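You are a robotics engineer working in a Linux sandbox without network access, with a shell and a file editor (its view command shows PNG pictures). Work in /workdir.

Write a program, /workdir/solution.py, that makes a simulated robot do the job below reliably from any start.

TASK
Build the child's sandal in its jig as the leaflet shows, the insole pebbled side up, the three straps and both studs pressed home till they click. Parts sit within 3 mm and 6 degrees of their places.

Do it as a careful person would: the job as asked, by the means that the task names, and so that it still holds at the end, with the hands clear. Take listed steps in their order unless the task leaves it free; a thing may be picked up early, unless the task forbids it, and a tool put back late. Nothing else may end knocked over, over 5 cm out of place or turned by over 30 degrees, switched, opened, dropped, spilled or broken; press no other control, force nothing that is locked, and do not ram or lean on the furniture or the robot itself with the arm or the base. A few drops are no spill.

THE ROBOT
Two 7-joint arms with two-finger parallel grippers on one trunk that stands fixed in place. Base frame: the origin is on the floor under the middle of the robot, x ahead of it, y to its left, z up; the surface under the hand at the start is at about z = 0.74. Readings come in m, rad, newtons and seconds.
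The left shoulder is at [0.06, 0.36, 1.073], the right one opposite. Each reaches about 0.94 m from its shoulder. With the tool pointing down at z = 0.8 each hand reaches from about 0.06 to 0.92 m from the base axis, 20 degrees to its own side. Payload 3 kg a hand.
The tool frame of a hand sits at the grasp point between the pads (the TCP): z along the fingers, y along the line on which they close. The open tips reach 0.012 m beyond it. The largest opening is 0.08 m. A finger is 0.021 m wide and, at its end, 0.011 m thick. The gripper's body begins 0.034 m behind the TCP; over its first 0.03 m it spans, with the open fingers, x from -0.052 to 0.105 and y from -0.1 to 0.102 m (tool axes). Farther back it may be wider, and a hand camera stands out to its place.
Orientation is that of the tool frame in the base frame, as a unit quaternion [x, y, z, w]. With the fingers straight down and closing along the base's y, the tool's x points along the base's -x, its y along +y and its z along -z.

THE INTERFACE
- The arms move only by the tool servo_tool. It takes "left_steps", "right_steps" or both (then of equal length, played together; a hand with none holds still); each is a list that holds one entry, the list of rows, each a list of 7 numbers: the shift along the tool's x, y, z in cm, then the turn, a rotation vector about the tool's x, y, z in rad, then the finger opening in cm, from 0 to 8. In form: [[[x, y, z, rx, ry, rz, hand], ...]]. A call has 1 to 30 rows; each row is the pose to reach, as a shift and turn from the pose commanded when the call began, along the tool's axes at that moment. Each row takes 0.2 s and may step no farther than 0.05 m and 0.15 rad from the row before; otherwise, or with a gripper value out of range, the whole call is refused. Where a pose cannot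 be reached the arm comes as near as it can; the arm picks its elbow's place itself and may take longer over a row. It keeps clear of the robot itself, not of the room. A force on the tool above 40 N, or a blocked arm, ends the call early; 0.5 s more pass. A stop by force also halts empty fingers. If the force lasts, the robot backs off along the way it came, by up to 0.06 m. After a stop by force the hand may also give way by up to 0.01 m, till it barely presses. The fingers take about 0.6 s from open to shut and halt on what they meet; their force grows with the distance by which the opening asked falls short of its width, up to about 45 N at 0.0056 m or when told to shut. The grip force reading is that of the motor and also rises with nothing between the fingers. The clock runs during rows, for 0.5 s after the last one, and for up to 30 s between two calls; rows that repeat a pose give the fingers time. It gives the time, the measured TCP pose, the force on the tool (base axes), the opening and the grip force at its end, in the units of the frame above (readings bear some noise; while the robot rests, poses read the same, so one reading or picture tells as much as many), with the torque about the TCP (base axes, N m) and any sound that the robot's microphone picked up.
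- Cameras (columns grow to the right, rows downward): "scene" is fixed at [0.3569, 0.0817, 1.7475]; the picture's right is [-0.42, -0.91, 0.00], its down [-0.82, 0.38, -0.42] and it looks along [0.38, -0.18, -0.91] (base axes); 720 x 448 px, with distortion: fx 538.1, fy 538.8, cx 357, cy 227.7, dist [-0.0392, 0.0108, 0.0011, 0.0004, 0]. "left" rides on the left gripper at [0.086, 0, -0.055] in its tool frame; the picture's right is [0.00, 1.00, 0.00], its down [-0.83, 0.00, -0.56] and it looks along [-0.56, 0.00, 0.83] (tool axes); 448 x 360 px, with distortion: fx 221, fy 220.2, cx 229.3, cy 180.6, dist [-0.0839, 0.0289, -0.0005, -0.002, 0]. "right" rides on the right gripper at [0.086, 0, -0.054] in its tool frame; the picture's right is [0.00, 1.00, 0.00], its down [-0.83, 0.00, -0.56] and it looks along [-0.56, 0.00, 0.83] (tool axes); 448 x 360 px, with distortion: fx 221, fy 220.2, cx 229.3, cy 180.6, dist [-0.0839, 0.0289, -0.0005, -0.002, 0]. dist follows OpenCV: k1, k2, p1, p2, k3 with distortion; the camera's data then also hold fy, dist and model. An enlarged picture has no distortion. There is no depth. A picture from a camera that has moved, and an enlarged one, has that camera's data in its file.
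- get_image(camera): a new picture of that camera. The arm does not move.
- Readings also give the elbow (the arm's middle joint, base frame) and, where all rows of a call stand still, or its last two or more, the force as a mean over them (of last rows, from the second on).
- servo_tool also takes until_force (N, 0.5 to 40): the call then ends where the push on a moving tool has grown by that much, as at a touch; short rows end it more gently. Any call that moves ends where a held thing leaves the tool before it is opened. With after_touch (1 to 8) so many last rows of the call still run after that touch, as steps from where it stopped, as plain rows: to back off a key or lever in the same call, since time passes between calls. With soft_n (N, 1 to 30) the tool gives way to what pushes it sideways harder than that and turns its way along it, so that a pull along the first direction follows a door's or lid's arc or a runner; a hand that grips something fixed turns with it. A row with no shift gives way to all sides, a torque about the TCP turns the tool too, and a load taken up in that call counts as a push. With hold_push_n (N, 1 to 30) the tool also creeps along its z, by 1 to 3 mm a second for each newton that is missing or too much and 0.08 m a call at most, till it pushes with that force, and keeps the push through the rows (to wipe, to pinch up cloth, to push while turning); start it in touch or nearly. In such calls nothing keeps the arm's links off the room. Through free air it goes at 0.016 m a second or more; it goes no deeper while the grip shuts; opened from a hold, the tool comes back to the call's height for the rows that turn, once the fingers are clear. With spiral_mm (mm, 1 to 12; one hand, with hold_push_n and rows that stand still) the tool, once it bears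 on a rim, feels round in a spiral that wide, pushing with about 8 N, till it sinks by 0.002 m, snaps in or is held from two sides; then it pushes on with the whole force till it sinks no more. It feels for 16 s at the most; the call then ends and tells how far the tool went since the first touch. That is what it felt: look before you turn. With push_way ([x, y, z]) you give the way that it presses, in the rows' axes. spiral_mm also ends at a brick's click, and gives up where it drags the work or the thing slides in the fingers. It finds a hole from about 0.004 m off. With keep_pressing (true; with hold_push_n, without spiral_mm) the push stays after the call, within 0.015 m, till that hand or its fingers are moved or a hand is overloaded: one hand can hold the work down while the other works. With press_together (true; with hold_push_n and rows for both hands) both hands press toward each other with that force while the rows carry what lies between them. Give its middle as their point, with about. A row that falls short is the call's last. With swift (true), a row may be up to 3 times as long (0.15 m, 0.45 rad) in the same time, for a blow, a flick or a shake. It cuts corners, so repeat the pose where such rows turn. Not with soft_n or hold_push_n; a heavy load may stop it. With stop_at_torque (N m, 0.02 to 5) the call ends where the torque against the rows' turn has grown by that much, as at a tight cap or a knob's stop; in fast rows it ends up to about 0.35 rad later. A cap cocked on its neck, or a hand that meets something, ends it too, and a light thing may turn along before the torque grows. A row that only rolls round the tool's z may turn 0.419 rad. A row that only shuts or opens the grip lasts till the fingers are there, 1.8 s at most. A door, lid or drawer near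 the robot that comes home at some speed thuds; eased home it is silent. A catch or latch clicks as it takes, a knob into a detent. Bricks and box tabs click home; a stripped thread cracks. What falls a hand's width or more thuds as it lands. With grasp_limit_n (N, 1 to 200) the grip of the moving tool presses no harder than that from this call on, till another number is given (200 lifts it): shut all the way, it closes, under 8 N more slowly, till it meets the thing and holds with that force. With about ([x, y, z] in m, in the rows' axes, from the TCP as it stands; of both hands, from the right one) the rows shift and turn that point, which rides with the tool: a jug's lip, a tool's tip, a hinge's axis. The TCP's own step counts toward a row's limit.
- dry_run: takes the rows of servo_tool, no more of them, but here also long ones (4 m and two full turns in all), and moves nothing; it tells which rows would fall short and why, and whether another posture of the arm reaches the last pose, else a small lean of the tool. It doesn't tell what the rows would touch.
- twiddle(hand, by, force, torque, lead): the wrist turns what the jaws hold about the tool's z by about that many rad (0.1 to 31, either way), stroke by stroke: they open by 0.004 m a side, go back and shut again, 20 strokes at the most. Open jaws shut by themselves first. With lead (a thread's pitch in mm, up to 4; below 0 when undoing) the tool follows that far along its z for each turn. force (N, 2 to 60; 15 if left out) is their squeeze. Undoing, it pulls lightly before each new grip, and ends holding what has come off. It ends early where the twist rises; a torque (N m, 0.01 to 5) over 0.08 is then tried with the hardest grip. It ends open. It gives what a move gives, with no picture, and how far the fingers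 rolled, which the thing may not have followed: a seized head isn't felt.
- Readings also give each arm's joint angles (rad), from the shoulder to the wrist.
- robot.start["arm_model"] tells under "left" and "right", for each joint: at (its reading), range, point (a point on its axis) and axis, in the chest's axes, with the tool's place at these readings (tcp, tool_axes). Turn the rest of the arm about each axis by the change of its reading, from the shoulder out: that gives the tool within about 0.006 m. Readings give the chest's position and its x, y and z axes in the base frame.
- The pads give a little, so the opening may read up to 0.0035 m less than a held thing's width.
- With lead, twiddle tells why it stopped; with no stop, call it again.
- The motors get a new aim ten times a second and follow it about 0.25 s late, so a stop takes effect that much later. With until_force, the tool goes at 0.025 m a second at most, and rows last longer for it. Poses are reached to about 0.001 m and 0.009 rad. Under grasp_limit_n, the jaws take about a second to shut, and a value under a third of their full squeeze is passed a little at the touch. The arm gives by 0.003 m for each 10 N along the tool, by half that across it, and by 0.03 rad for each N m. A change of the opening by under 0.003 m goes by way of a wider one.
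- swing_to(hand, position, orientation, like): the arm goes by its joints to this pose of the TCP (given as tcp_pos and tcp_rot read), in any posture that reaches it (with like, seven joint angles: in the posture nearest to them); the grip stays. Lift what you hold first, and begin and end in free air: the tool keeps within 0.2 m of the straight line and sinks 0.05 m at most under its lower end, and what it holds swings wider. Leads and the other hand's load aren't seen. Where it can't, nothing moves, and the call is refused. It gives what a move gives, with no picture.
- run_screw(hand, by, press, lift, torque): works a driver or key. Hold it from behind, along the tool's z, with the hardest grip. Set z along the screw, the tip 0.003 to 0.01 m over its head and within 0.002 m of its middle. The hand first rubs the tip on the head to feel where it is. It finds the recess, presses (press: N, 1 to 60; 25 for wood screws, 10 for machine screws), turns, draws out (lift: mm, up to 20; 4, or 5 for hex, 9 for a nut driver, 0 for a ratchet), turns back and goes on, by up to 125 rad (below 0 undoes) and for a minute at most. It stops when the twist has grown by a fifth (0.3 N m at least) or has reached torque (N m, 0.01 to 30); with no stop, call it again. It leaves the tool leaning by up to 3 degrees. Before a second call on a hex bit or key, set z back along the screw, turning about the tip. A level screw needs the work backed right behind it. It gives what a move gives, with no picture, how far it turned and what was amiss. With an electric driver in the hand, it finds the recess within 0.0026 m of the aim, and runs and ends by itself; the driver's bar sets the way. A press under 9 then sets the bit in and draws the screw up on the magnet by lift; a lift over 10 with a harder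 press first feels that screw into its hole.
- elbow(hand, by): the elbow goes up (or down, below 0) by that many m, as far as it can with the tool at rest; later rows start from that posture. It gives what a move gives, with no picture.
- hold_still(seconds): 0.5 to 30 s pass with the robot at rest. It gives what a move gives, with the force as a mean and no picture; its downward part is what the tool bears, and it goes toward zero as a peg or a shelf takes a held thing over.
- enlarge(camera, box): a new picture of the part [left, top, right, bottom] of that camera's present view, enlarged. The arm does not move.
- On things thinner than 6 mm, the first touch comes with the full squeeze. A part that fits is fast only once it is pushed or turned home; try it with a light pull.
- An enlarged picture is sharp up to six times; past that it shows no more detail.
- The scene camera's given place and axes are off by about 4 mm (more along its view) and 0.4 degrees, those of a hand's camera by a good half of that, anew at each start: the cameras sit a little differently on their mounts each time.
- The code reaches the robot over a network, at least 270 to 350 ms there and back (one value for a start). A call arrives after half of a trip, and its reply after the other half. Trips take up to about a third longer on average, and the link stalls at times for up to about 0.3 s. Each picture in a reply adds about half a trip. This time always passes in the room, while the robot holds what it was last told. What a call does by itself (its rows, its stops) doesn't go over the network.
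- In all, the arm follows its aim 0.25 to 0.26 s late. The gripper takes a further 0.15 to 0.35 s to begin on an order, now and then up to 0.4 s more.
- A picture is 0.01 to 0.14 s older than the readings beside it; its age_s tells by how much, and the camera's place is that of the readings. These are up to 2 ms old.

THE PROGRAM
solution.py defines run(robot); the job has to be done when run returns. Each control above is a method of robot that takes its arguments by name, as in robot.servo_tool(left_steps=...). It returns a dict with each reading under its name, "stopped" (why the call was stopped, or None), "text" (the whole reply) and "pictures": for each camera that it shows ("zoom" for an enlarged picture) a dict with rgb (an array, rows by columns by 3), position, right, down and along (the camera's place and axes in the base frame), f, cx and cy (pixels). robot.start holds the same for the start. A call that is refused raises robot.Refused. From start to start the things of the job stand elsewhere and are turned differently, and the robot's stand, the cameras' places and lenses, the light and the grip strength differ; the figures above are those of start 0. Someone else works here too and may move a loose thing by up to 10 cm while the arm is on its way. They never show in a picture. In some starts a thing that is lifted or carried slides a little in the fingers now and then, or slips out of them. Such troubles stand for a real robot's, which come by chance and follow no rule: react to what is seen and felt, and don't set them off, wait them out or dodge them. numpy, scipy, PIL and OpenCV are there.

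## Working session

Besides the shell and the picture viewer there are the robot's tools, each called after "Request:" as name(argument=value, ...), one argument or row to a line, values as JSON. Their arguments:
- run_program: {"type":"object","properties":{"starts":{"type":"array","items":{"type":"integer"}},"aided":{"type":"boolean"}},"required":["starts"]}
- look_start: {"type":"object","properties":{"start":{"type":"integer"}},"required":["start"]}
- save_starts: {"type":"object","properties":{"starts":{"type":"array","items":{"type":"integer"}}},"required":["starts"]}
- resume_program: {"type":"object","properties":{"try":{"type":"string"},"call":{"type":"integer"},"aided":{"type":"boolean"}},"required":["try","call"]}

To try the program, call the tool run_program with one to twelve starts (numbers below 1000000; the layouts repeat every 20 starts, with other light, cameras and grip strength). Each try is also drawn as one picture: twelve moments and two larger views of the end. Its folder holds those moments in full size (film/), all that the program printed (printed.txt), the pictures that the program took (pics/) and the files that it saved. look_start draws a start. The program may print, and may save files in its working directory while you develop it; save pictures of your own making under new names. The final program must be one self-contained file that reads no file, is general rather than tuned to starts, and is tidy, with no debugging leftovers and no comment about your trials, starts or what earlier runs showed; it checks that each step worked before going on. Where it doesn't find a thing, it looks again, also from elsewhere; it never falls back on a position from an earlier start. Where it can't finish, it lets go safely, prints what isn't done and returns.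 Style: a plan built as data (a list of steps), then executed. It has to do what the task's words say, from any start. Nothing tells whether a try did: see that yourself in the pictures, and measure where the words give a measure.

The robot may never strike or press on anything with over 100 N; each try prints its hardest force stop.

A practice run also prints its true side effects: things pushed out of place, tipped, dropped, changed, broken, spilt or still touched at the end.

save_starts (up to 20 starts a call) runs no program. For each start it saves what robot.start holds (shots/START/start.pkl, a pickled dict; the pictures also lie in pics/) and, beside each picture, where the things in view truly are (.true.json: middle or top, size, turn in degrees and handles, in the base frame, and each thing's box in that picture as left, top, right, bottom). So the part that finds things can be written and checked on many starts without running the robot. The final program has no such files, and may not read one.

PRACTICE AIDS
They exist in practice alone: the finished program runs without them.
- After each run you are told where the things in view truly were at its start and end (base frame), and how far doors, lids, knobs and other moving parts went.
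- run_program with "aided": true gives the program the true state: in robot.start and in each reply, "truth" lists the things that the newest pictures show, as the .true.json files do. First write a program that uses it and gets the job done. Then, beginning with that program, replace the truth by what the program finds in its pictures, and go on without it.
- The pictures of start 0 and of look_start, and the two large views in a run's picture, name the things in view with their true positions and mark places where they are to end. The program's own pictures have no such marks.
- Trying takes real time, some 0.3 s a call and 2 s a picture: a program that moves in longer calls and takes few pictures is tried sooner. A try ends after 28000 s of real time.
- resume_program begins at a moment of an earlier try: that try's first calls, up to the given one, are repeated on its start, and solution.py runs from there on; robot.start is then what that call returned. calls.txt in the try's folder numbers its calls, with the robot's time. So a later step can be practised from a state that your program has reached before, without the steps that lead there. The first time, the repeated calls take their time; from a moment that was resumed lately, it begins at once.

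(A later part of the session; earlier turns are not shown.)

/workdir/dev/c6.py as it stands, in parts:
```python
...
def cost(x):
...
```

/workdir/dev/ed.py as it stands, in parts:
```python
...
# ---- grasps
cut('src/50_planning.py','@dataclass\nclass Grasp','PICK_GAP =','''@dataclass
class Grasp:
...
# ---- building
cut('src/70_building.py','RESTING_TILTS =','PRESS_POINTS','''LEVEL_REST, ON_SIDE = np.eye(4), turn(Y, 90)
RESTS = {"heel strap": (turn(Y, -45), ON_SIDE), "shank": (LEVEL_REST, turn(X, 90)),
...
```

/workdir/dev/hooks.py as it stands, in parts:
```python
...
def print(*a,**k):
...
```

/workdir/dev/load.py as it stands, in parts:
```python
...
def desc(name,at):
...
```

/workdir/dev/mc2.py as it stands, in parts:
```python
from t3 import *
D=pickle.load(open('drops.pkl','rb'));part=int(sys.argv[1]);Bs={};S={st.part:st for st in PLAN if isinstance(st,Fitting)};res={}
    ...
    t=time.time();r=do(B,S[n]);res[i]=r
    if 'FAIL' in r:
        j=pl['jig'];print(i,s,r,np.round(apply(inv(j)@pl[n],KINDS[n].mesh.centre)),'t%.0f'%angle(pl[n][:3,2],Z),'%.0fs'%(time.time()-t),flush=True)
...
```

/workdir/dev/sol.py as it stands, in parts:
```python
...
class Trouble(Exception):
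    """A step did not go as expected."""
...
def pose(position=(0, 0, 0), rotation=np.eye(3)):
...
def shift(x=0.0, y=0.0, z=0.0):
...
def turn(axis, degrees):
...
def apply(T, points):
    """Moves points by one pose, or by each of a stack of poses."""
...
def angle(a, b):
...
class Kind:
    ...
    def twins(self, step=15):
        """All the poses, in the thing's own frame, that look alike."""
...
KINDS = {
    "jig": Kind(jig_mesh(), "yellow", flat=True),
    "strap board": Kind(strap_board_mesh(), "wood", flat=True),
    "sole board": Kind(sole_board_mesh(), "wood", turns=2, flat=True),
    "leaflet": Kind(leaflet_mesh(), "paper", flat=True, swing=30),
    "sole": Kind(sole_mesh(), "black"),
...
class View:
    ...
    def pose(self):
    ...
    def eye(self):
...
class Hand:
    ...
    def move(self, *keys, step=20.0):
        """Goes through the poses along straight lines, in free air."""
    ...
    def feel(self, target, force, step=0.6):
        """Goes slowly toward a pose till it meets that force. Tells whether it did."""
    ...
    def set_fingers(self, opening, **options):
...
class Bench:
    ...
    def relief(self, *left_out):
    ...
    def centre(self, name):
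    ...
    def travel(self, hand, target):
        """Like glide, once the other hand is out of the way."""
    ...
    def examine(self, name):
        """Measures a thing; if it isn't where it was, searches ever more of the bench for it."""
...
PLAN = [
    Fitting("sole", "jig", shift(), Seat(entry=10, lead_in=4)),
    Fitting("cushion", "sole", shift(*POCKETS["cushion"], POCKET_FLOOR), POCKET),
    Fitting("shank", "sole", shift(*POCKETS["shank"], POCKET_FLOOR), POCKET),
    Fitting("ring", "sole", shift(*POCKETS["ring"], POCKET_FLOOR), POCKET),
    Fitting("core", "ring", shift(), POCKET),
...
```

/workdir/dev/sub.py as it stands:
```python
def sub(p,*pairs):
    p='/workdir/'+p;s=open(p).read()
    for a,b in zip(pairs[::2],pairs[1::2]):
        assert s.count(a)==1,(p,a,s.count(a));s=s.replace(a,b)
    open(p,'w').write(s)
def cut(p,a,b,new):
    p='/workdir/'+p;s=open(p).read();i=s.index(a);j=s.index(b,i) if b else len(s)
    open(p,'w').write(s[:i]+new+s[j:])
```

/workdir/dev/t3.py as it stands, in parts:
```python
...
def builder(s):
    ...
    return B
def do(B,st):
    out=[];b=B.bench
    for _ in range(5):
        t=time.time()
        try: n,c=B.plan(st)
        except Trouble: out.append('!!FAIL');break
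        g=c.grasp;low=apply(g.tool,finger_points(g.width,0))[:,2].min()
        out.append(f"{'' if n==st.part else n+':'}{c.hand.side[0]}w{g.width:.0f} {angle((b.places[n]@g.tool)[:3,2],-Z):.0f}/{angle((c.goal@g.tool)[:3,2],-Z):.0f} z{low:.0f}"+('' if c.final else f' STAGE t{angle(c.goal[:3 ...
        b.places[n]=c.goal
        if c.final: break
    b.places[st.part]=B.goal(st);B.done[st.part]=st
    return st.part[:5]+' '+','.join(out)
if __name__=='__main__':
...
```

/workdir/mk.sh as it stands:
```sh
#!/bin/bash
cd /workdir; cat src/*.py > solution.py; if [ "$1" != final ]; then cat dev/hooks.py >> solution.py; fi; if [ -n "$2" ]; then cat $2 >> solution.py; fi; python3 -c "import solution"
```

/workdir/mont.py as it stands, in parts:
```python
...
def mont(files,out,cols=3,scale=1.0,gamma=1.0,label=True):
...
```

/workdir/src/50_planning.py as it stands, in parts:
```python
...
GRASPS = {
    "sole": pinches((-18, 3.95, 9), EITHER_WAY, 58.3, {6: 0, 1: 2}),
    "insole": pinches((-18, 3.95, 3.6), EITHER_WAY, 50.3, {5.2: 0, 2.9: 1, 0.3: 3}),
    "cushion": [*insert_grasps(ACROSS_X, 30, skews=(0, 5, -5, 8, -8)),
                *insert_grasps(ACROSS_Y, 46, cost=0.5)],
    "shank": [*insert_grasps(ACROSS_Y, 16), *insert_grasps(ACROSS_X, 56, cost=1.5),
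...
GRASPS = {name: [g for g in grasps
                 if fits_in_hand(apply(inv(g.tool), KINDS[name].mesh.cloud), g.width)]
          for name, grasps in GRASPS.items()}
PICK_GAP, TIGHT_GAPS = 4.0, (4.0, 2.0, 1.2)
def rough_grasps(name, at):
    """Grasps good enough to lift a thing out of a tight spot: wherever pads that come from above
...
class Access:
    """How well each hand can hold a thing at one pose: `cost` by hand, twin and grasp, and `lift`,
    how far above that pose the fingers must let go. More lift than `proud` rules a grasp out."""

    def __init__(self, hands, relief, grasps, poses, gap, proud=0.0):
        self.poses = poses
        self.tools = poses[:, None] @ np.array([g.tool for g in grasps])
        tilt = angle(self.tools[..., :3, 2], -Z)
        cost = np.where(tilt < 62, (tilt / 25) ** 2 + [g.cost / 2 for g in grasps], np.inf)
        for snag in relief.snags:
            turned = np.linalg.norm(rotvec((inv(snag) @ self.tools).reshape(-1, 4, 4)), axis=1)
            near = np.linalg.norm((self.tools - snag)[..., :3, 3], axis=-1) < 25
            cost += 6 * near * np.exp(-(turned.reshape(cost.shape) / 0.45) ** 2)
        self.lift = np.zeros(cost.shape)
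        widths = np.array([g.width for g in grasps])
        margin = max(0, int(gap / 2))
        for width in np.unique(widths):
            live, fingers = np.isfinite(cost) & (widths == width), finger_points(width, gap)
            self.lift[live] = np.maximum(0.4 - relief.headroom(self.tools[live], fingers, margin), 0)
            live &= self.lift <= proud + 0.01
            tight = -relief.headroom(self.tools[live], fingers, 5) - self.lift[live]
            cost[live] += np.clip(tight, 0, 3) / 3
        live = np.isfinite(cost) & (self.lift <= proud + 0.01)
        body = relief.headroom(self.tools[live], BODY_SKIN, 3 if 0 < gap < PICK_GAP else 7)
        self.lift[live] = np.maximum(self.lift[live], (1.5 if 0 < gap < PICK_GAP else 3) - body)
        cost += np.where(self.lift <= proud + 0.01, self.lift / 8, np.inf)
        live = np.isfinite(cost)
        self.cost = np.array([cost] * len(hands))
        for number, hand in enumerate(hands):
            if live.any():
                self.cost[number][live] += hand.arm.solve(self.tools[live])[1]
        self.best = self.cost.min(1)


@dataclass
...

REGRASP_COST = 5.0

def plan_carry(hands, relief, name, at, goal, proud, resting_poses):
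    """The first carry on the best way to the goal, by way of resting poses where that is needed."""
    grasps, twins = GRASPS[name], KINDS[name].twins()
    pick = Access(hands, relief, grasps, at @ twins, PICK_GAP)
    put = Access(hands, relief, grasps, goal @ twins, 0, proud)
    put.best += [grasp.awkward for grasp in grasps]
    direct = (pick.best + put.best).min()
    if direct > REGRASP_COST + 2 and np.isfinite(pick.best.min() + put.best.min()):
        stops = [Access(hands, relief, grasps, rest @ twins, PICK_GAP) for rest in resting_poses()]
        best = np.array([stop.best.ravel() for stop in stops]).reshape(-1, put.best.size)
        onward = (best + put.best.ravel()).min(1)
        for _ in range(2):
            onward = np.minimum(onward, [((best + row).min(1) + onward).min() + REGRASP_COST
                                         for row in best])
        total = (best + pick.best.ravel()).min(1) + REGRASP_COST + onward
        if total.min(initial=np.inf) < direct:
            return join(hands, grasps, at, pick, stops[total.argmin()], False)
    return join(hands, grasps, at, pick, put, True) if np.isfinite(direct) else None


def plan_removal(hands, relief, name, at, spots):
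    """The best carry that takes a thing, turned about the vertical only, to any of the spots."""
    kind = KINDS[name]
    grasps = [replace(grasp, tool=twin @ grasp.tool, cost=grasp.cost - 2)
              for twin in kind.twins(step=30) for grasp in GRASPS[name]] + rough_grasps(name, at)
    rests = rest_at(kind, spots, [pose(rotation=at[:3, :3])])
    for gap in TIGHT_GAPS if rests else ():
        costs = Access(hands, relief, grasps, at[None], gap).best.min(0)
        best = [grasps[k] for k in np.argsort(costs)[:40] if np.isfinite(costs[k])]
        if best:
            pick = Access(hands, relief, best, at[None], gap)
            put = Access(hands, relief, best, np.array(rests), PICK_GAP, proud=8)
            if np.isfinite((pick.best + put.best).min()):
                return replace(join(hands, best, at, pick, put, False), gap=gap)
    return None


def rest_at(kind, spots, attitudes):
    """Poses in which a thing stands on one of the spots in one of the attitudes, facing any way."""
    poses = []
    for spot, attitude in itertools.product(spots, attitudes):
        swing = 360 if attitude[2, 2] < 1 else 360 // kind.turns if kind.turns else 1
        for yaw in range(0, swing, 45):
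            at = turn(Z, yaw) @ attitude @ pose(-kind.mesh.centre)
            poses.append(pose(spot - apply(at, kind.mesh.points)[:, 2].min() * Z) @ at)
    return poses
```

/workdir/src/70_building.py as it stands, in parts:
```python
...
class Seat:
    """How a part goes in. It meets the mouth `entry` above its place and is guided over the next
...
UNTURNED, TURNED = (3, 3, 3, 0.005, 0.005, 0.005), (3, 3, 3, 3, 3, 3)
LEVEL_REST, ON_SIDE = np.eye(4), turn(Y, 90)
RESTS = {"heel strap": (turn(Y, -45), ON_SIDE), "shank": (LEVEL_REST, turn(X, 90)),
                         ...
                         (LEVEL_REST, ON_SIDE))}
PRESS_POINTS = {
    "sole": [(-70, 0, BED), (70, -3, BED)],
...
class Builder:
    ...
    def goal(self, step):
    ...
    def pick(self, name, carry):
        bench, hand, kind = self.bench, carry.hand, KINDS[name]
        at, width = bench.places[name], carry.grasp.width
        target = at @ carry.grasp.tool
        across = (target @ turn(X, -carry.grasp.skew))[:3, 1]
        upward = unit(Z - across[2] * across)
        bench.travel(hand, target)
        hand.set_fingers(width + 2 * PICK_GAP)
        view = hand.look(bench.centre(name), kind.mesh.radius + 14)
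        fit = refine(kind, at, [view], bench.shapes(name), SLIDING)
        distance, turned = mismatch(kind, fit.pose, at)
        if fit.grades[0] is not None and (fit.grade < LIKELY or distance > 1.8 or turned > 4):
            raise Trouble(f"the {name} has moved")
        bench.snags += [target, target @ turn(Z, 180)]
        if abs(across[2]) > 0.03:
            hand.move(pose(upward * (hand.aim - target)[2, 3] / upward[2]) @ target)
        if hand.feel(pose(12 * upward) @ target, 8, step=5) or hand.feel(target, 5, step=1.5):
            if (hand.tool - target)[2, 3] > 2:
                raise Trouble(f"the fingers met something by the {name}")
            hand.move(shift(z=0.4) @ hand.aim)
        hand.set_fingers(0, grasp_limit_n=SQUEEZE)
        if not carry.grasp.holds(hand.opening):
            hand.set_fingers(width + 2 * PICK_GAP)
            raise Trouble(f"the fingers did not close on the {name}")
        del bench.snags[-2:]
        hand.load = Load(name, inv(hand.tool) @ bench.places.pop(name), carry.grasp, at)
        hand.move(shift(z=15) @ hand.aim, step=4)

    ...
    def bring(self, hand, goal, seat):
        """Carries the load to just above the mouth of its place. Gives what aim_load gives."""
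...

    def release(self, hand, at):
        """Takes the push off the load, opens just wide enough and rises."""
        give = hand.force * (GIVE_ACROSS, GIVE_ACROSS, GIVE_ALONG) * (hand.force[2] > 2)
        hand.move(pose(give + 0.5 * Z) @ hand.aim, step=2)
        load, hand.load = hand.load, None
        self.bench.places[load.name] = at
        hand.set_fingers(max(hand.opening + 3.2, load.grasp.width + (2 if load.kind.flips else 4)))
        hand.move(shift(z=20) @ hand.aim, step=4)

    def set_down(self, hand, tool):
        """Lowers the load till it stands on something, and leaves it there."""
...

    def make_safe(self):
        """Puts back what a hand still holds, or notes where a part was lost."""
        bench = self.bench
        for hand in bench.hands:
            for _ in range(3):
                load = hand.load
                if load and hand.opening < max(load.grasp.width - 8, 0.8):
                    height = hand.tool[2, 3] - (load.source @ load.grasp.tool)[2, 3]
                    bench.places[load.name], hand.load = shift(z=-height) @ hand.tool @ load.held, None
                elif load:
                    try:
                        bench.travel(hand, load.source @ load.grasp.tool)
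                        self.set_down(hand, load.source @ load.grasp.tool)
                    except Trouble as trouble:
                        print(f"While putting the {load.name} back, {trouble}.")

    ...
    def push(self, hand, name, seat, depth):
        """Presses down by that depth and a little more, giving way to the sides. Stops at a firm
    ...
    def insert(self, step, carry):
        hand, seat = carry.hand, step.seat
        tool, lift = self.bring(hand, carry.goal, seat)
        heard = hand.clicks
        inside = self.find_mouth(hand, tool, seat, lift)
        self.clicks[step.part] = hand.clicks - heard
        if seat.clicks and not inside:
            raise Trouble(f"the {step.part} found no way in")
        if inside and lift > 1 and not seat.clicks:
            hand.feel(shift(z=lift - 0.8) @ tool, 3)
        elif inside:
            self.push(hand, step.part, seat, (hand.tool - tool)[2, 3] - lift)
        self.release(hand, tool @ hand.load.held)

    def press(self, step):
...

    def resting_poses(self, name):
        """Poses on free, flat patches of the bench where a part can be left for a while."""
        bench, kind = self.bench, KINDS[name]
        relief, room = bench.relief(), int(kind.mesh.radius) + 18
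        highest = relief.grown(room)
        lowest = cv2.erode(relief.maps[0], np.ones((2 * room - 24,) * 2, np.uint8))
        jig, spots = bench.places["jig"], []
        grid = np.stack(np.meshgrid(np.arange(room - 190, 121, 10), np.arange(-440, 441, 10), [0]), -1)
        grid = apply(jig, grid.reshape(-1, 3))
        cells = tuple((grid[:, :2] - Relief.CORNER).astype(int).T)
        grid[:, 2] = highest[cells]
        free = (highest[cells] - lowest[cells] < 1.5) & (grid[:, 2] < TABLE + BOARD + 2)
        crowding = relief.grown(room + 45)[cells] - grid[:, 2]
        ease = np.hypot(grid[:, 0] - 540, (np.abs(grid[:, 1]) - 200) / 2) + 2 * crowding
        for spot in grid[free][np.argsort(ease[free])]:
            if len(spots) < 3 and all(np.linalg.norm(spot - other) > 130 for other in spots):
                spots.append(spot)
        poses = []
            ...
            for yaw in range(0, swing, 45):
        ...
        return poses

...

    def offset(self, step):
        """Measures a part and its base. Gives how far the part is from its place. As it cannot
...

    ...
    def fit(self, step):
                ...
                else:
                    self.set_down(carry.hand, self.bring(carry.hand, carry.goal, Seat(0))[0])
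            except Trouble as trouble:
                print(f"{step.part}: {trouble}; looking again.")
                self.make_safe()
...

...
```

```bash
cd /workdir; python - <<'E'
import sys;sys.path.insert(0,'dev')
from sub import *
P='src/50_planning.py'
cut(P,'def rest_at(',None,'''def rest_at(kind, spots, attitude, swing=360):
    """Poses in which a thing stands on one of the spots in that attitude, facing various ways."""
    turned = [turn(Z, yaw) @ attitude @ pose(-kind.mesh.centre) for yaw in range(0, swing, 45)]
    return [pose(spot - apply(at, kind.mesh.points)[:, 2].min() * Z) @ at for spot in spots for at in turned]
''')
sub(P,"rests = rest_at(kind, spots, [pose(rotation=at[:3, :3])])","rests = rest_at(kind, spots, pose(rotation=at[:3, :3]))")
B='src/70_building.py'
sub(B,'''    def resting_poses(self, name):
        """Poses on free, flat patches of the bench where a part can be left for a while."""
''','''    def free_spots(self, name):
        """Free, flat patches of the bench where a part can be left for a while."""
''')
cut(B,'''        poses = []
        for spot, rest in''','''    def offset(self''','''        return spots

    def resting_poses(self, name):
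        kind, spots = KINDS[name], self.free_spots(name)
        poses = rest_at(kind, spots, np.eye(4), 360 // kind.turns if kind.turns else 1)
        return sum((rest_at(kind, spots, attitude) for attitude in OTHER_RESTS.get(name, ())), poses)

    def plan(self, step):
        """The part to move next and its carry. If no hand can take the step's part to its place,
        that is a loose part that is in the way, or else the part itself, out into the open."""
        bench, name = self.bench, step.part

        def carry_without(*others):
            return plan_carry(bench.hands, bench.relief(name, *others), name, bench.places[name],
                              self.goal(step), step.seat.proud, lambda: self.resting_poses(name))

        carry = carry_without()
        if carry:
            return name, carry
        gaps = {other: np.linalg.norm(bench.centre(other) - bench.centre(name))
                for other in PARTS if other in bench.places and other not in (name, *self.done)}
        for part in [*sorted(gaps, key=gaps.get)[:3], name]:
            if part != name:
                if gaps[part] > 200 or not carry_without(part):
                    continue
                bench.examine(part)
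            spots = [spot for spot in self.free_spots(part)
                     if part == name or np.linalg.norm(spot - bench.centre(name)) > 150]
            carry = plan_removal(bench.hands, bench.relief(part), part, bench.places[part], spots)
            if carry:
                return part, carry
        raise Trouble(f"no hand can take the {name} to its place")

''')
cut(B,'LEVEL_REST, ON_SIDE =','PRESS_POINTS','''ON_SIDE = turn(Y, 90)
OTHER_RESTS = {"heel strap": (turn(Y, -45), ON_SIDE), "shank": (turn(X, 90),),
               **dict.fromkeys(("ring", "core", "toe strap", "instep strap", "pink stud", "yellow stud"),
                               (ON_SIDE,))}
''')
sub(B,'''        bench.travel(hand, target)
        hand.set_fingers(width + 2 * PICK_GAP)
''','''        bench.travel(hand, target)
        hand.set_fingers(width + 2 * carry.gap)
''','''            hand.set_fingers(width + 2 * PICK_GAP)
            raise''','''            hand.set_fingers(width + 2 * carry.gap)
            raise''',
'''        hand.move(pose(give + 0.5 * Z) @ hand.aim, step=2)''','''        hand.move(pose(give + rise * Z) @ hand.aim, step=2)''',
'def release(self, hand, at):','def release(self, hand, at, rise=0.5):',
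'hand.set_fingers(max(hand.opening + 3.2, load.grasp.width + (2 if load.kind.flips else 4)))',
'hand.set_fingers(hand.opening + 5.2)',
'''            hand.feel(shift(z=lift - 0.8) @ tool, 3)
        elif inside:
            self.push(hand, step.part, seat, (hand.tool - tool)[2, 3] - lift)
        self.release(hand, tool @ hand.load.held)
''','''            hand.feel(shift(z=lift - 0.8) @ tool, 3)
        elif inside:
            self.push(hand, step.part, seat, (hand.tool - tool)[2, 3] - lift)
        self.release(hand, tool @ hand.load.held, 1.0 if lift > 1 else 0.5)
''','''                else:
                    self.set_down(carry.hand, self.bring(carry.hand, carry.goal, Seat(0))[0])
''','''                else:
                    self.put_aside(carry)
''','''    def make_safe(self):''','''    def put_aside(self, carry):
        hand, tool = carry.hand, carry.goal @ carry.grasp.tool
        if carry.grasp.slack:
            self.bench.travel(hand, tool)
        else:
            tool = self.bring(hand, carry.goal, Seat(0, proud=8))[0]
        self.set_down(hand, tool)

    def make_safe(self):''')
sub('dev/t3.py',"f' STAGE t{angle(c.goal[:3,2],Z):.0f}')","f' STAGE t{angle(c.goal[:3,2],Z):.0f} g{c.gap} s{g.slack}')",
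"        b.places[n]=c.goal\n","        b.places[n]=c.goal\n        if not c.final and SETTLE: b.places[n]=SETTLE[0](n,c.goal,b.relief(n),np.random.default_rng(0))\n","def do(B,st):","SETTLE=[]\ndef do(B,st):",
"        if c.final: break\n","        if c.final: break\n    else: out.append('!!FAIL loop')\n")
sub('dev/mc2.py','from t3 import *','from mc import *\nSETTLE.append(settle)',"    if 'FAIL' in r:","    if 'FAIL' in r or only:")
E
grep -n "RESTS" src/*.py; export OMP_NUM_THREADS=1 OPENBLAS_NUM_THREADS=1; ./mk.sh; cd dev;  (timeout 3000 python mc2.py 0 b > mc0.txt 2>&1 &  timeout 3000 python mc2.py 1 b > mc1.txt 2>&1; wait) & sleep 400; cat mc0.txt mc1.txt | sort -k3,3 | cut -c1-150
```

```text
src/70_building.py:48:OTHER_RESTS = {"heel strap": (turn(Y, -45), ON_SIDE), "shank": (turn(X, 90),),
src/70_building.py:293:        return sum((rest_at(kind, spots, attitude) for attitude in OTHER_RESTS.get(name, ())), poses)
2 0 cushi !!FAIL [ 29. -57.  15.] t38 13s
3 0 cushi !!FAIL [ 32. -93.  -0.] t19 11s
56 2 cushi rw47 15/15 z1 STAGE t0 g4.0 s5 5s,rw30 0/0 z1 [  42. -176.    0.] t0 6s
17 0 inste lw4 18/18 z-10 STAGE t75 g4.0 s0.0 31s,lw4 0/0 z-14 STAGE t90 g4.0 s0.0 9s,lw4 0/0 z-14 STAGE t90 g4.0 s0.0 15s,lw4 0/0 z-9 STAGE t90 g4.0 
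18 0 inste rw4 5/5 z-23 STAGE t96 g4.0 s0.0 41s,!!FAIL [  80. -169.   12.] t96 70s
44 1 inste rw4 21/21 z-10 STAGE t67 g4.0 s0.0 30s,!!FAIL [ -3. -57.  20.] t67 62s
22 0 pink  rw19 30/30 z1 STAGE t0 g4.0 s5 11s,lw19 15/15 z1 [ 136. -205.    2.] t0 13s
23 0 pink  !!FAIL [77. -9. 29.] t0 14s
49 1 pink  !!FAIL [35.  6. 32.] t90 11s
50 1 pink  rw21 15/15 z-8 STAGE t90 g4.0 s5 9s,rw19 35/55 z0 9s [  4. -52.   9.] t90 18s
36 1 ring lw32 15/15 z0 STAGE t0 g2.0 s5 10s,rw31 0/0 z1 [ -80. -173.    0.] t0 10s
5 0 shank rw19 0/0 z2 STAGE t0 g4.0 s5 12s,rw16 0/0 z1 [ -25. -173.    0.] t0 12s
59 2 shank rw57 0/0 z1 STAGE t0 g4.0 s5 6s,rw16 0/0 z1 [ -39. -285.    0.] t0 6s
0 0 sole !!FAIL [-19.  92.  10.] t3 1s
1 0 sole !!FAIL [-13.  74.  11.] t4 1s
15 0 toe s rw4 23/23 z-10 STAGE t62 g4.0 s0.0 24s,rw4 0/0 z-14 STAGE t90 g4.0 s0.0 28s,rw4 0/0 z-14 STAGE t90 g4.0 s0.0 29s,rw4 0/0 z-14 STAGE t90 g4.
42 1 toe s lw4 5/5 z-23 STAGE t95 g4.0 s0.0 34s,lw4 0/0 z-14 STAGE t90 g4.0 s0.0 14s,lw4 0/0 z-14 STAGE t90 g4.0 s0.0 13s,lw4 0/0 z-14 STAGE t90 g4.0 
69 2 toe s !!FAIL [ 61. -65.  15.] t43 29s
70 2 toe s lw4 10/10 z-23 STAGE t90 g4.0 s0.0 35s,lw4 0/0 z-14 STAGE t90 g4.0 s0.0 6s,lw4 0/0 z-14 STAGE t90 g4.0 s0.0 10s,lw4 0/0 z-14 STAGE t90 g4.0
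24 0 yello !!FAIL [-19. -40.   6.] t0 8s
25 0 yello rw22 15/15 z1 STAGE t0 g4.0 s5 12s,lw22 5/5 z2 [ -0. -83.  -6.] t0 15s
26 0 yello rw22 15/15 z3 STAGE t0 g4.0 s5 8s,lw22 5/5 z2 [-13. -82.  -6.] t0 10s
53 1 yello rw22 15/15 z4 STAGE t0 g4.0 s5 9s,rw22 0/0 z1 [ 74. -83.  -6.] t0 12s
```

```bash
cd /workdir/dev; pkill -f mc2.py; export OMP_NUM_THREADS=1 OPENBLAS_NUM_THREADS=1; cat > t6.py <<'E'
from t3 import *
B=builder(2);b=B.bench;b.places={k:v for k,v in b.places.items() if k in('jig','leaflet')}
for name in ('toe strap','instep strap'):
    kind=KINDS[name];gs=[g for g in GRASPS[name] if g.width<5];rel=b.relief()
    spot=[np.array([520,-250,740.])]
    print(name,len(gs))
    side=Access(b.hands,rel,gs,np.concatenate([r@kind.twins() for r in rest_at(kind,spot,ON_SIDE)]),4,30)
    up=Access(b.hands,rel,gs,np.concatenate([r@kind.twins() for r in rest_at(kind,spot,np.eye(4))]),4,30)
    seen=set()
    for k,g in enumerate(gs):
        lean=np.degrees(np.arctan2(g.tool[0,2],-g.tool[2,2]))
        if 25<abs(lean)<75 and np.isfinite(up.best[:,k]).any() and np.isfinite(side.best[:,k]).any(): print(round(lean),np.round(g.tool[:3,3],1),'cam up' if g.tool[2,0]>0 else 'cam down',np.round(side.lift[np.isfinite(side.cost[:,:,k]).any(0),k].min(),1),np.round(up.lift[:,k].max(),1),np.round([side.best[:,k].min(),up.best[:,k].min()],1))
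    print(sorted({round(np.degrees(np.arctan2(g.tool[0,2],-g.tool[2,2]))) for g in gs}))
E
python t6.py
```

```text
toe strap 754
-55 [ 1.8 40.2  5.8] cam up 12.3 1.9 [5.5 7.1]
-60 [ 2.5 40.2  5.4] cam up 2.2 8.1 [3.7 8.8]
55 [-5.3 40.2  4.1] cam up 8.7 3.7 [4.6 6.8]
60 [-5.9 40.2  3.9] cam up 0.0 9.6 [2.9 8.5]
50 [-7.  40.2  6.2] cam up 17.3 0.0 [6.7 6. ]
55 [-7.8 40.2  5.8] cam up 6.3 1.9 [4.7 7.1]
60 [-8.5 40.2  5.4] cam up 0.0 8.1 [3.4 8.8]
-50 [ 4.7 40.2  4.3] cam up 19.6 0.0 [6.5 5.5]
-55 [ 5.3 40.2  4.1] cam up 8.7 3.7 [4.6 6.8]
-60 [ 5.9 40.2  3.9] cam up 0.0 9.6 [2.9 8.5]
-55 [ 7.8 40.2  5.8] cam up 6.3 1.9 [4.7 7.1]
-60 [ 8.5 40.2  5.4] cam up 0.0 8.1 [3.4 8.8]
60 [-2.5 40.2  5.4] cam up 2.2 8.1 [3.7 8.8]
[-175, -170, -165, -160, -155, -150, -145, -140, -135, -130, -125, -120, -115, -110, -105, -100, -95, -90, -85, -80, -75, -70, -65, -60, -55, -50, 50, 55, 60, 65, 70, 75, 80, 85, 90, 95, 100, 105, 110, 115, 120, 125, 130, 135, 140, 145, 150, 155, 160, 165, 170, 175, 180]
instep strap 768
60 [-5.9 37.6  8.9] cam up 0.0 4.6 [2.9 7.8]
55 [-7.8 37.6 10.8] cam up 4.8 0.0 [4.6 6.8]
60 [-8.5 37.6 10.4] cam up 0.0 3.1 [3.4 8.2]
60 [-5.9 37.6  3.9] cam up 0.0 9.6 [2.9 8.5]
55 [-7.8 37.6  5.8] cam up 4.8 1.9 [4.6 7.1]
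60 [-8.5 37.6  5.4] cam up 0.0 8.1 [3.4 8.8]
-60 [ 5.9 37.6  8.9] cam up 0.0 4.6 [2.9 7.8]
-55 [ 7.8 37.6 10.8] cam up 4.8 0.0 [4.6 6.8]
-60 [ 8.5 37.6 10.4] cam up 0.0 3.1 [3.4 8.2]
-60 [ 5.9 37.6  3.9] cam up 0.0 9.6 [2.9 8.5]
-55 [ 7.8 37.6  5.8] cam up 4.8 1.9 [4.6 7.1]
-60 [ 8.5 37.6  5.4] cam up 0.0 8.1 [3.4 8.8]
[-175, -170, -165, -160, -155, -150, -145, -140, -135, -130, -125, -120, -115, -110, -105, -100, -95, -90, -85, -80, -75, -70, -65, -60, -55, 55, 60, 65, 70, 75, 80, 85, 90, 95, 100, 105, 110, 115, 120, 125, 130, 135, 140, 145, 150, 155, 160, 165, 170, 175, 180]
```

```bash
cd /workdir; python - <<'E'
import sys;sys.path.insert(0,'dev')
from sub import *
P='src/50_planning.py'
sub(P,'''        self.best = self.cost.min(1)
''','''        self.best = self.cost.min(1)
        self.flush = np.where(self.lift > 0.01, np.inf, self.cost).min(1)
''','''    """How well each hand can hold a thing at one pose: `cost` by hand, twin and grasp, and `lift`,
    how far above that pose the fingers must let go. More lift than `proud` rules a grasp out."""
''','''    """How well each hand can hold a thing at one pose: `cost` by hand, twin and grasp, and `lift`,
    how far above that pose the fingers must let go. More lift than `proud` rules a grasp out.
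    `best` is the cost with the best twin; `flush` is the same with no lift at all."""
''')
cut(P,'''        stops = [Access(hands, relief, grasps, rest @ twins, PICK_GAP) for rest in resting_poses()]''','''        if total.min''','''        stops = [Access(hands, relief, grasps, rest @ twins, PICK_GAP, DROP) for rest in resting_poses()]
        for stop in stops:
            stop.best += stop.lift.min(0) / 2
        arrive, leave = (np.array([getattr(stop, cost) for stop in stops]).reshape(-1, put.best.size)
                         for cost in ("best", "flush"))
        onward = (leave + put.best.ravel()).min(1)
        for _ in range(2):
            onward = np.minimum(onward, [((arrive + row).min(1) + onward).min() + REGRASP_COST
                                         for row in leave])
        total = (arrive + pick.best.ravel()).min(1) + REGRASP_COST + onward
''')
sub(P,'REGRASP_COST = 5.0','REGRASP_COST, DROP = 5.0, 9.0','PICK_GAP, proud=8)','PICK_GAP, DROP)')
sub('src/70_building.py','''            tool = self.bring(hand, carry.goal, Seat(0, proud=8))[0]
''','''            tool, lift = self.bring(hand, carry.goal, Seat(0, proud=DROP))
            tool = shift(z=lift) @ tool
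''')
E
./mk.sh; cd dev; export OMP_NUM_THREADS=1 OPENBLAS_NUM_THREADS=1; cat > t7.py <<'E'
from t3 import *
D=pickle.load(open('drops.pkl','rb'));ims=[]
for i in map(int,sys.argv[1:]):
    s,n,pl,done=D[i];B=builder(s);b=B.bench;b.places=dict(pl);at=pl[n];rel=b.relief(n)
    t=time.time();gs=rough_grasps(n,at);out=[i,n,np.round(b.centre(n)),len(gs),round(time.time()-t,1),'spots',len(B.free_spots(n))]
    if gs:
      for gap in TIGHT_GAPS:
        A=Access(b.hands,rel,gs,at[None],gap,50);tools=A.tools[0];k=np.argmin(A.lift[0]+np.where(np.isfinite(A.best.min(0)),0,99))
        out+=[f'g{gap}: flush {np.isfinite(A.flush).sum()} minlift {A.lift[0,k]:.1f} (any {A.lift[0].min():.1f})']
    print(*out)
    c=(b.centre(n)[:2]-rel.CORNER).astype(int);r=int(KINDS[n].mesh.radius)+45
    H=b.relief().maps[0][c[0]-r:c[0]+r,c[1]-r:c[1]+r][::-1,::-1];H0=rel.maps[0][c[0]-r:c[0]+r,c[1]-r:c[1]+r][::-1,::-1]
    im=cv2.applyColorMap(np.clip((H-740)*4,0,255).astype(np.uint8),cv2.COLORMAP_TURBO);im[H>H0]=im[H>H0]//2+127
    ims.append(cv2.resize(im,(260,260),interpolation=cv2.INTER_NEAREST))
mont(ims,'../pics/m.png',4,1)
E
python t7.py 2 3 0 1 23 24 49 69
```

```text
2 cushion [794. -42. 767.] 7178 1.9 spots 3 g4.0: flush 152 minlift 0.0 (any 0.0) g2.0: flush 210 minlift 0.0 (any 0.0) g1.2: flush 248 minlift 0.0 (any 0.0)
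3 cushion [797. -78. 752.] 9652 3.5 spots 3 g4.0: flush 103 minlift 0.0 (any 0.0) g2.0: flush 110 minlift 0.0 (any 0.0) g1.2: flush 118 minlift 0.0 (any 0.0)
0 sole [746. 107. 762.] 1008 0.7 spots 0 g4.0: flush 326 minlift 0.0 (any 0.0) g2.0: flush 328 minlift 0.0 (any 0.0) g1.2: flush 335 minlift 0.0 (any 0.0)
1 sole [752.  89. 763.] 1008 0.8 spots 0 g4.0: flush 264 minlift 0.0 (any 0.0) g2.0: flush 302 minlift 0.0 (any 0.0) g1.2: flush 330 minlift 0.0 (any 0.0)
23 pink stud [842.   6. 781.] 19740 7.2 spots 3 g4.0: flush 0 minlift 18.5 (any 0.0) g2.0: flush 0 minlift 14.7 (any 0.0) g1.2: flush 0 minlift 13.5 (any 0.0)
24 yellow stud [746. -25. 758.] 18678 6.1 spots 3 g4.0: flush 0 minlift 5.7 (any 5.7) g2.0: flush 0 minlift 1.4 (any 1.4) g1.2: flush 0 minlift 1.4 (any 1.4)
49 pink stud [700. -29. 784.] 16692 5.3 spots 3 g4.0: flush 0 minlift 22.7 (any 22.7) g2.0: flush 0 minlift 20.5 (any 20.5) g1.2: flush 0 minlift 20.5 (any 20.3)
69 toe strap [726. -50. 767.] 662 0.9 spots 2 g4.0: flush 0 minlift 4.1 (any 4.1) g2.0: flush 0 minlift 4.0 (any 4.0) g1.2: flush 0 minlift 0.1 (any 0.1)
```

View /workdir/pics/m.png

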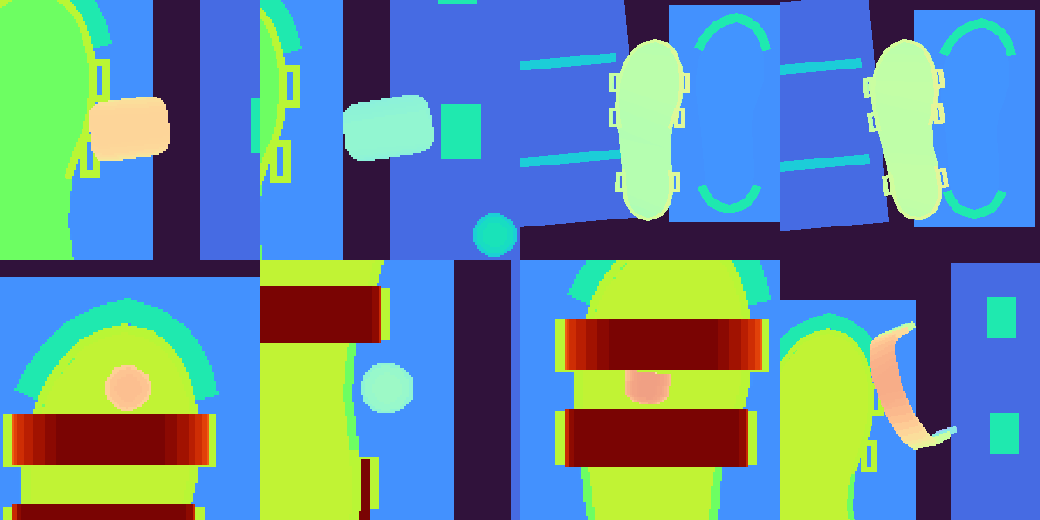

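```bash
cd /workdir/dev; export OMP_NUM_THREADS=1 OPENBLAS_NUM_THREADS=1; cat > t8.py <<'E'
from t3 import *
D=pickle.load(open('drops.pkl','rb'));S={st.part:st for st in PLAN if isinstance(st,Fitting)}
for i in map(int,sys.argv[1:]):
    s,n,pl,done=D[i];B=builder(s);b=B.bench;b.places=dict(pl);at=pl[n];rel=b.relief(n);B.done={k:S[k] for k in done};kind=KINDS[n]
    gs=GRASPS[n];tw=kind.twins();pick=Access(b.hands,rel,gs,at@tw,4,30);put=Access(b.hands,rel,gs,B.goal(S[n])@tw,0,30)
    print(i,n,desc(n,at),'spots',np.round(B.free_spots(n)).tolist())
    if n in('sole','insole'):
      for k,g in enumerate(gs):
        if np.isfinite(pick.best[:,k]+put.best[:,k]).any(): print('  ',np.round(g.tool[:3,2],2),np.round(g.tool[:3,3]),pick.lift[:,k].round(1),put.lift[:,k].round(1))
    else:
      gs=rough_grasps(n,at);c=Access(b.hands,rel,gs,at[None],4).best;best=[gs[k] for k in np.argsort(c.min(0))[:40]]
      put=Access(b.hands,rel,best,np.array(rest_at(kind,B.free_spots(n),pose(rotation=at[:3,:3]))),4,50)
      print(np.isfinite(c).sum(1),put.lift.min(0).round(),np.isfinite(put.best).sum(1))
E
python t8.py 2 3 0 1 121 148 338
```

```text
2 cushion [793.5 -41.7 766.7] yaw 6.0 tilt 37.7 spots [[617.0, 445.0, 740.0], [767.0, 195.0, 748.0], [747.0, 455.0, 740.0]]
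[  4 148] [0. 0. 0. 0. 0. 0. 0. 0. 0. 0. 0. 0. 0. 0. 0. 0. 0. 0. 0. 0. 0. 0. 0. 0.
 0. 0. 0. 0. 0. 0. 0. 0. 0. 0. 0. 0. 0. 0. 0. 0.] [40  0]
3 cushion [796.7 -78.2 751.6] yaw 8.0 tilt 19.2 spots [[617.0, 445.0, 740.0], [767.0, 195.0, 748.0], [747.0, 455.0, 740.0]]
[  0 103] [0. 0. 0. 0. 0. 0. 0. 0. 0. 0. 0. 0. 0. 0. 0. 0. 0. 0. 0. 0. 0. 0. 0. 0.
 0. 0. 0. 0. 0. 0. 0. 0. 0. 0. 0. 0. 0. 0. 0. 0.] [40  0]
0 sole [746.2 107.  761.6] yaw -0.3 tilt 3.3 spots []
   [ 0.34  0.   -0.94] [-16.   4.  16.] [8.] [0.]
   [ 0.17  0.   -0.98] [-17.   4.  15.] [8.8] [0.]
   [ 0.  0. -1.] [-18.   4.  15.] [7.7] [0.]
   [ 0.5   0.   -0.87] [-20.   4.  21.] [4.5] [0.]
   [ 0.34  0.   -0.94] [-18.   4.  21.] [3.9] [0.]
   [ 0.17  0.   -0.98] [-18.   4.  20.] [3.9] [0.]
   [ 0.  0. -1.] [-18.   4.  20.] [2.7] [0.]
   [-0.  0. -1.] [-18.   4.  15.] [7.7] [0.]
   [ 0.17 -0.   -0.98] [-17.   4.  15.] [8.8] [0.]
   [ 0.34 -0.   -0.94] [-16.   4.  16.] [8.] [0.]
   [ 0.5  -0.   -0.87] [-17.   4.  16.] [5.6] [0.]
   [-0.  0. -1.] [-18.   4.  20.] [2.7] [0.]
   [ 0.17 -0.   -0.98] [-18.   4.  20.] [3.9] [0.]
   [ 0.34 -0.   -0.94] [-18.   4.  21.] [3.9] [0.]
   [ 0.5  -0.   -0.87] [-20.   4.  21.] [4.5] [0.]
1 sole [752.2  89.3 762.6] yaw 7.4 tilt 3.9 spots []
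   [ 0.34  0.   -0.94] [-16.   4.  16.] [8.3] [0.]
   [ 0.17  0.   -0.98] [-17.   4.  15.] [8.2] [0.]
   [ 0.  0. -1.] [-18.   4.  15.] [7.1] [0.]
   [ 0.5   0.   -0.87] [-20.   4.  21.] [4.2] [0.]
   [ 0.34  0.   -0.94] [-18.   4.  21.] [3.6] [0.]
   [ 0.17  0.   -0.98] [-18.   4.  20.] [3.2] [0.]
   [ 0.  0. -1.] [-18.   4.  20.] [2.1] [0.]
   [-0.  0. -1.] [-18.   4.  15.] [7.1] [0.]
   [ 0.17 -0.   -0.98] [-17.   4.  15.] [8.2] [0.]
   [ 0.34 -0.   -0.94] [-16.   4.  16.] [8.3] [0.]
   [ 0.5  -0.   -0.87] [-17.   4.  16.] [6.] [0.]
   [-0.  0. -1.] [-18.   4.  20.] [2.1] [0.]
   [ 0.17 -0.   -0.98] [-18.   4.  20.] [3.2] [0.]
   [ 0.34 -0.   -0.94] [-18.   4.  21.] [3.6] [0.]
   [ 0.5  -0.   -0.87] [-20.   4.  21.] [4.2] [0.]
121 insole [704.6 101.4 758.1] yaw -1.0 tilt 5.5 spots []
   [ 0.5   0.   -0.87] [-18.   4.  12.] [12.7] [3.6]
   [ 0.34  0.   -0.94] [-16.   4.  11.] [10.8] [3.3]
   [ 0.17  0.   -0.98] [-17.   4.  11.] [9.5] [3.1]
   [ 0.  0. -1.] [-18.   4.  10.] [7.8] [2.]
   [-0.17  0.   -0.98] [-19.   4.  11.] [8.6] [3.1]
   [-0.34  0.   -0.94] [-20.   4.  11.] [9.2] [3.3]
   [-0.5   0.   -0.87] [-18.   4.  12.] [8.2] [3.6]
   [ 0.5   0.   -0.87] [-19.   4.  14.] [10.8] [1.6]
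   [ 0.34  0.   -0.94] [-17.   4.  14.] [8.7] [1.1]
   [ 0.17  0.   -0.98] [-17.   4.  13.] [7.2] [0.8]
   [ 0.  0. -1.] [-18.   4.  13.] [5.5] [0.]
   [-0.17  0.   -0.98] [-19.   4.  13.] [5.6] [0.8]
   [-0.34  0.   -0.94] [-19.   4.  14.] [5.6] [1.1]
   [-0.5   0.   -0.87] [-17.   4.  14.] [6.2] [1.6]
   [ 0.5   0.   -0.87] [-20.   4.  16.] [8.5] [0.]
   [ 0.34  0.   -0.94] [-18.   4.  16.] [6.3] [0.]
   [ 0.17  0.   -0.98] [-18.   4.  16.] [4.7] [0.]
   [ 0.  0. -1.] [-18.   4.  15.] [2.9] [0.]
   [-0.17  0.   -0.98] [-18.   4.  16.] [3.] [0.]
   [-0.34  0.   -0.94] [-18.   4.  16.] [3.1] [0.]
   [-0.5   0.   -0.87] [-16.   4.  16.] [1.8] [0.]
   [-0.34  0.   -0.94] [-20.   4.  11.] [9.2] [3.3]
   [-0.17  0.   -0.98] [-19.   4.  11.] [8.6] [3.1]
   [-0.  0. -1.] [-18.   4.  10.] [7.8] [2.]
   [ 0.17 -0.   -0.98] [-17.   4.  11.] [9.5] [3.1]
   [ 0.34 -0.   -0.94] [-16.   4.  11.] [10.8] [3.3]
   [ 0.5  -0.   -0.87] [-18.   4.  12.] [12.7] [3.6]
   [ 0.64 -0.   -0.77] [-19.   4.  12.] [14.9] [3.7]
   [-0.34  0.   -0.94] [-19.   4.  14.] [5.6] [1.1]
   [-0.17  0.   -0.98] [-19.   4.  13.] [5.6] [0.8]
   [-0.  0. -1.] [-18.   4.  13.] [5.5] [0.]
   [ 0.17 -0.   -0.98] [-17.   4.  13.] [7.2] [0.8]
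   [ 0.34 -0.   -0.94] [-17.   4.  14.] [8.7] [1.1]
   [ 0.5  -0.   -0.87] [-19.   4.  14.] [10.8] [1.6]
   [ 0.64 -0.   -0.77] [-20.   4.  13.] [13.2] [1.9]
   [-0.34  0.   -0.94] [-18.   4.  16.] [3.1] [0.]
   [-0.17  0.   -0.98] [-18.   4.  16.] [3.] [0.]
   [-0.  0. -1.] [-18.   4.  15.] [2.9] [0.]
   [ 0.17 -0.   -0.98] [-18.   4.  16.] [4.7] [0.]
   [ 0.34 -0.   -0.94] [-18.   4.  16.] [6.3] [0.]
   [ 0.5  -0.   -0.87] [-20.   4.  16.] [8.5] [0.]
   [ 0.64 -0.   -0.77] [-22.   4.  15.] [11.2] [0.]
148 insole [594.2 177.2 764.6] yaw 5.6 tilt 33.3 spots []
   [ 0.5   0.   -0.87] [-18.   4.  12.] [21.9] [3.6]
   [ 0.34  0.   -0.94] [-16.   4.  11.] [22.4] [3.3]
   [ 0.17  0.   -0.98] [-17.   4.  11.] [22.3] [3.1]
   [ 0.  0. -1.] [-18.   4.  10.] [20.5] [2.]
   [-0.17  0.   -0.98] [-19.   4.  11.] [20.] [3.1]
   [-0.34  0.   -0.94] [-20.   4.  11.] [17.9] [3.3]
   [-0.5   0.   -0.87] [-18.   4.  12.] [22.7] [3.6]
   [-0.64  0.   -0.77] [-17.   4.  12.] [28.3] [3.7]
   [ 0.5   0.   -0.87] [-19.   4.  14.] [20.2] [1.6]
   [ 0.34  0.   -0.94] [-17.   4.  14.] [20.5] [1.1]
   [ 0.17  0.   -0.98] [-17.   4.  13.] [20.4] [0.8]
   [ 0.  0. -1.] [-18.   4.  13.] [18.6] [0.]
   [-0.17  0.   -0.98] [-19.   4.  13.] [18.1] [0.8]
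   [-0.34  0.   -0.94] [-19.   4.  14.] [16.1] [1.1]
   [-0.5   0.   -0.87] [-17.   4.  14.] [21.1] [1.6]
   [-0.64  0.   -0.77] [-16.   4.  13.] [26.8] [1.9]
   [ 0.5   0.   -0.87] [-20.   4.  16.] [18.3] [0.]
   [ 0.34  0.   -0.94] [-18.   4.  16.] [18.5] [0.]
   [ 0.17  0.   -0.98] [-18.   4.  16.] [18.3] [0.]
   [ 0.  0. -1.] [-18.   4.  15.] [16.4] [0.]
   [-0.17  0.   -0.98] [-18.   4.  16.] [16.] [0.]
   [-0.34  0.   -0.94] [-18.   4.  16.] [14.1] [0.]
   [-0.5   0.   -0.87] [-16.   4.  16.] [19.2] [0.]
   [-0.64  0.   -0.77] [-14.   4.  15.] [25.2] [0.]
   [ 0.17 -0.   -0.98] [-17.   4.  11.] [22.3] [3.1]
   [ 0.34 -0.   -0.94] [-16.   4.  11.] [22.4] [3.3]
   [ 0.5  -0.   -0.87] [-18.   4.  12.] [21.9] [3.6]
   [ 0.64 -0.   -0.77] [-19.   4.  12.] [27.4] [3.7]
   [ 0.17 -0.   -0.98] [-17.   4.  13.] [20.4] [0.8]
   [ 0.34 -0.   -0.94] [-17.   4.  14.] [20.5] [1.1]
   [ 0.5  -0.   -0.87] [-19.   4.  14.] [20.2] [1.6]
   [ 0.64 -0.   -0.77] [-20.   4.  13.] [25.9] [1.9]
   [ 0.17 -0.   -0.98] [-18.   4.  16.] [18.3] [0.]
   [ 0.34 -0.   -0.94] [-18.   4.  16.] [18.5] [0.]
   [ 0.5  -0.   -0.87] [-20.   4.  16.] [18.3] [0.]
   [ 0.64 -0.   -0.77] [-22.   4.  15.] [24.2] [0.]
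338 insole [641.   53.6 758.3] yaw 6.0 tilt 5.8 spots []
   [ 0.5   0.   -0.87] [-18.   4.  12.] [12.8] [3.6]
   [ 0.34  0.   -0.94] [-16.   4.  11.] [10.9] [3.3]
   [ 0.17  0.   -0.98] [-17.   4.  11.] [9.6] [3.1]
   [ 0.  0. -1.] [-18.   4.  10.] [7.9] [2.]
   [-0.17  0.   -0.98] [-19.   4.  11.] [9.3] [3.1]
   [-0.34  0.   -0.94] [-20.   4.  11.] [10.7] [3.3]
   [-0.5   0.   -0.87] [-18.   4.  12.] [12.6] [3.6]
   [-0.64  0.   -0.77] [-17.   4.  12.] [14.8] [3.7]
   [ 0.5   0.   -0.87] [-19.   4.  14.] [8.6] [1.6]
   [ 0.34  0.   -0.94] [-17.   4.  14.] [8.8] [1.1]
   [ 0.17  0.   -0.98] [-17.   4.  13.] [7.3] [0.8]
   [ 0.  0. -1.] [-18.   4.  13.] [7.8] [0.]
   [-0.17  0.   -0.98] [-19.   4.  13.] [9.] [0.8]
   [-0.34  0.   -0.94] [-19.   4.  14.] [9.7] [1.1]
   [-0.5   0.   -0.87] [-17.   4.  14.] [10.6] [1.6]
   [-0.64  0.   -0.77] [-16.   4.  13.] [13.] [1.9]
   [ 0.5   0.   -0.87] [-20.   4.  16.] [8.] [0.]
   [ 0.34  0.   -0.94] [-18.   4.  16.] [7.7] [0.]
   [ 0.17  0.   -0.98] [-18.   4.  16.] [6.6] [0.]
   [ 0.  0. -1.] [-18.   4.  15.] [8.2] [0.]
   [-0.17  0.   -0.98] [-18.   4.  16.] [6.5] [0.]
   [-0.34  0.   -0.94] [-18.   4.  16.] [10.] [0.]
   [-0.5   0.   -0.87] [-16.   4.  16.] [8.3] [0.]
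   [-0.64  0.   -0.77] [-14.   4.  15.] [8.2] [0.]
   [-0.34  0.   -0.94] [-20.   4.  11.] [10.7] [3.3]
   [-0.17  0.   -0.98] [-19.   4.  11.] [9.3] [3.1]
   [-0.  0. -1.] [-18.   4.  10.] [7.9] [2.]
   [ 0.17 -0.   -0.98] [-17.   4.  11.] [9.6] [3.1]
   [ 0.34 -0.   -0.94] [-16.   4.  11.] [10.9] [3.3]
   [ 0.5  -0.   -0.87] [-18.   4.  12.] [12.8] [3.6]
   [ 0.64 -0.   -0.77] [-19.   4.  12.] [12.2] [3.7]
   [-0.34  0.   -0.94] [-19.   4.  14.] [9.7] [1.1]
   [-0.17  0.   -0.98] [-19.   4.  13.] [9.] [0.8]
   [-0.  0. -1.] [-18.   4.  13.] [7.8] [0.]
   [ 0.17 -0.   -0.98] [-17.   4.  13.] [7.3] [0.8]
   [ 0.34 -0.   -0.94] [-17.   4.  14.] [8.8] [1.1]
   [ 0.5  -0.   -0.87] [-19.   4.  14.] [8.6] [1.6]
   [ 0.64 -0.   -0.77] [-20.   4.  13.] [10.4] [1.9]
   [-0.34  0.   -0.94] [-18.   4.  16.] [10.] [0.]
   [-0.17  0.   -0.98] [-18.   4.  16.] [6.5] [0.]
   [-0.  0. -1.] [-18.   4.  15.] [8.2] [0.]
   [ 0.17 -0.   -0.98] [-18.   4.  16.] [6.6] [0.]
   [ 0.34 -0.   -0.94] [-18.   4.  16.] [7.7] [0.]
   [ 0.5  -0.   -0.87] [-20.   4.  16.] [8.] [0.]
   [ 0.64 -0.   -0.77] [-22.   4.  15.] [9.7] [0.]
```

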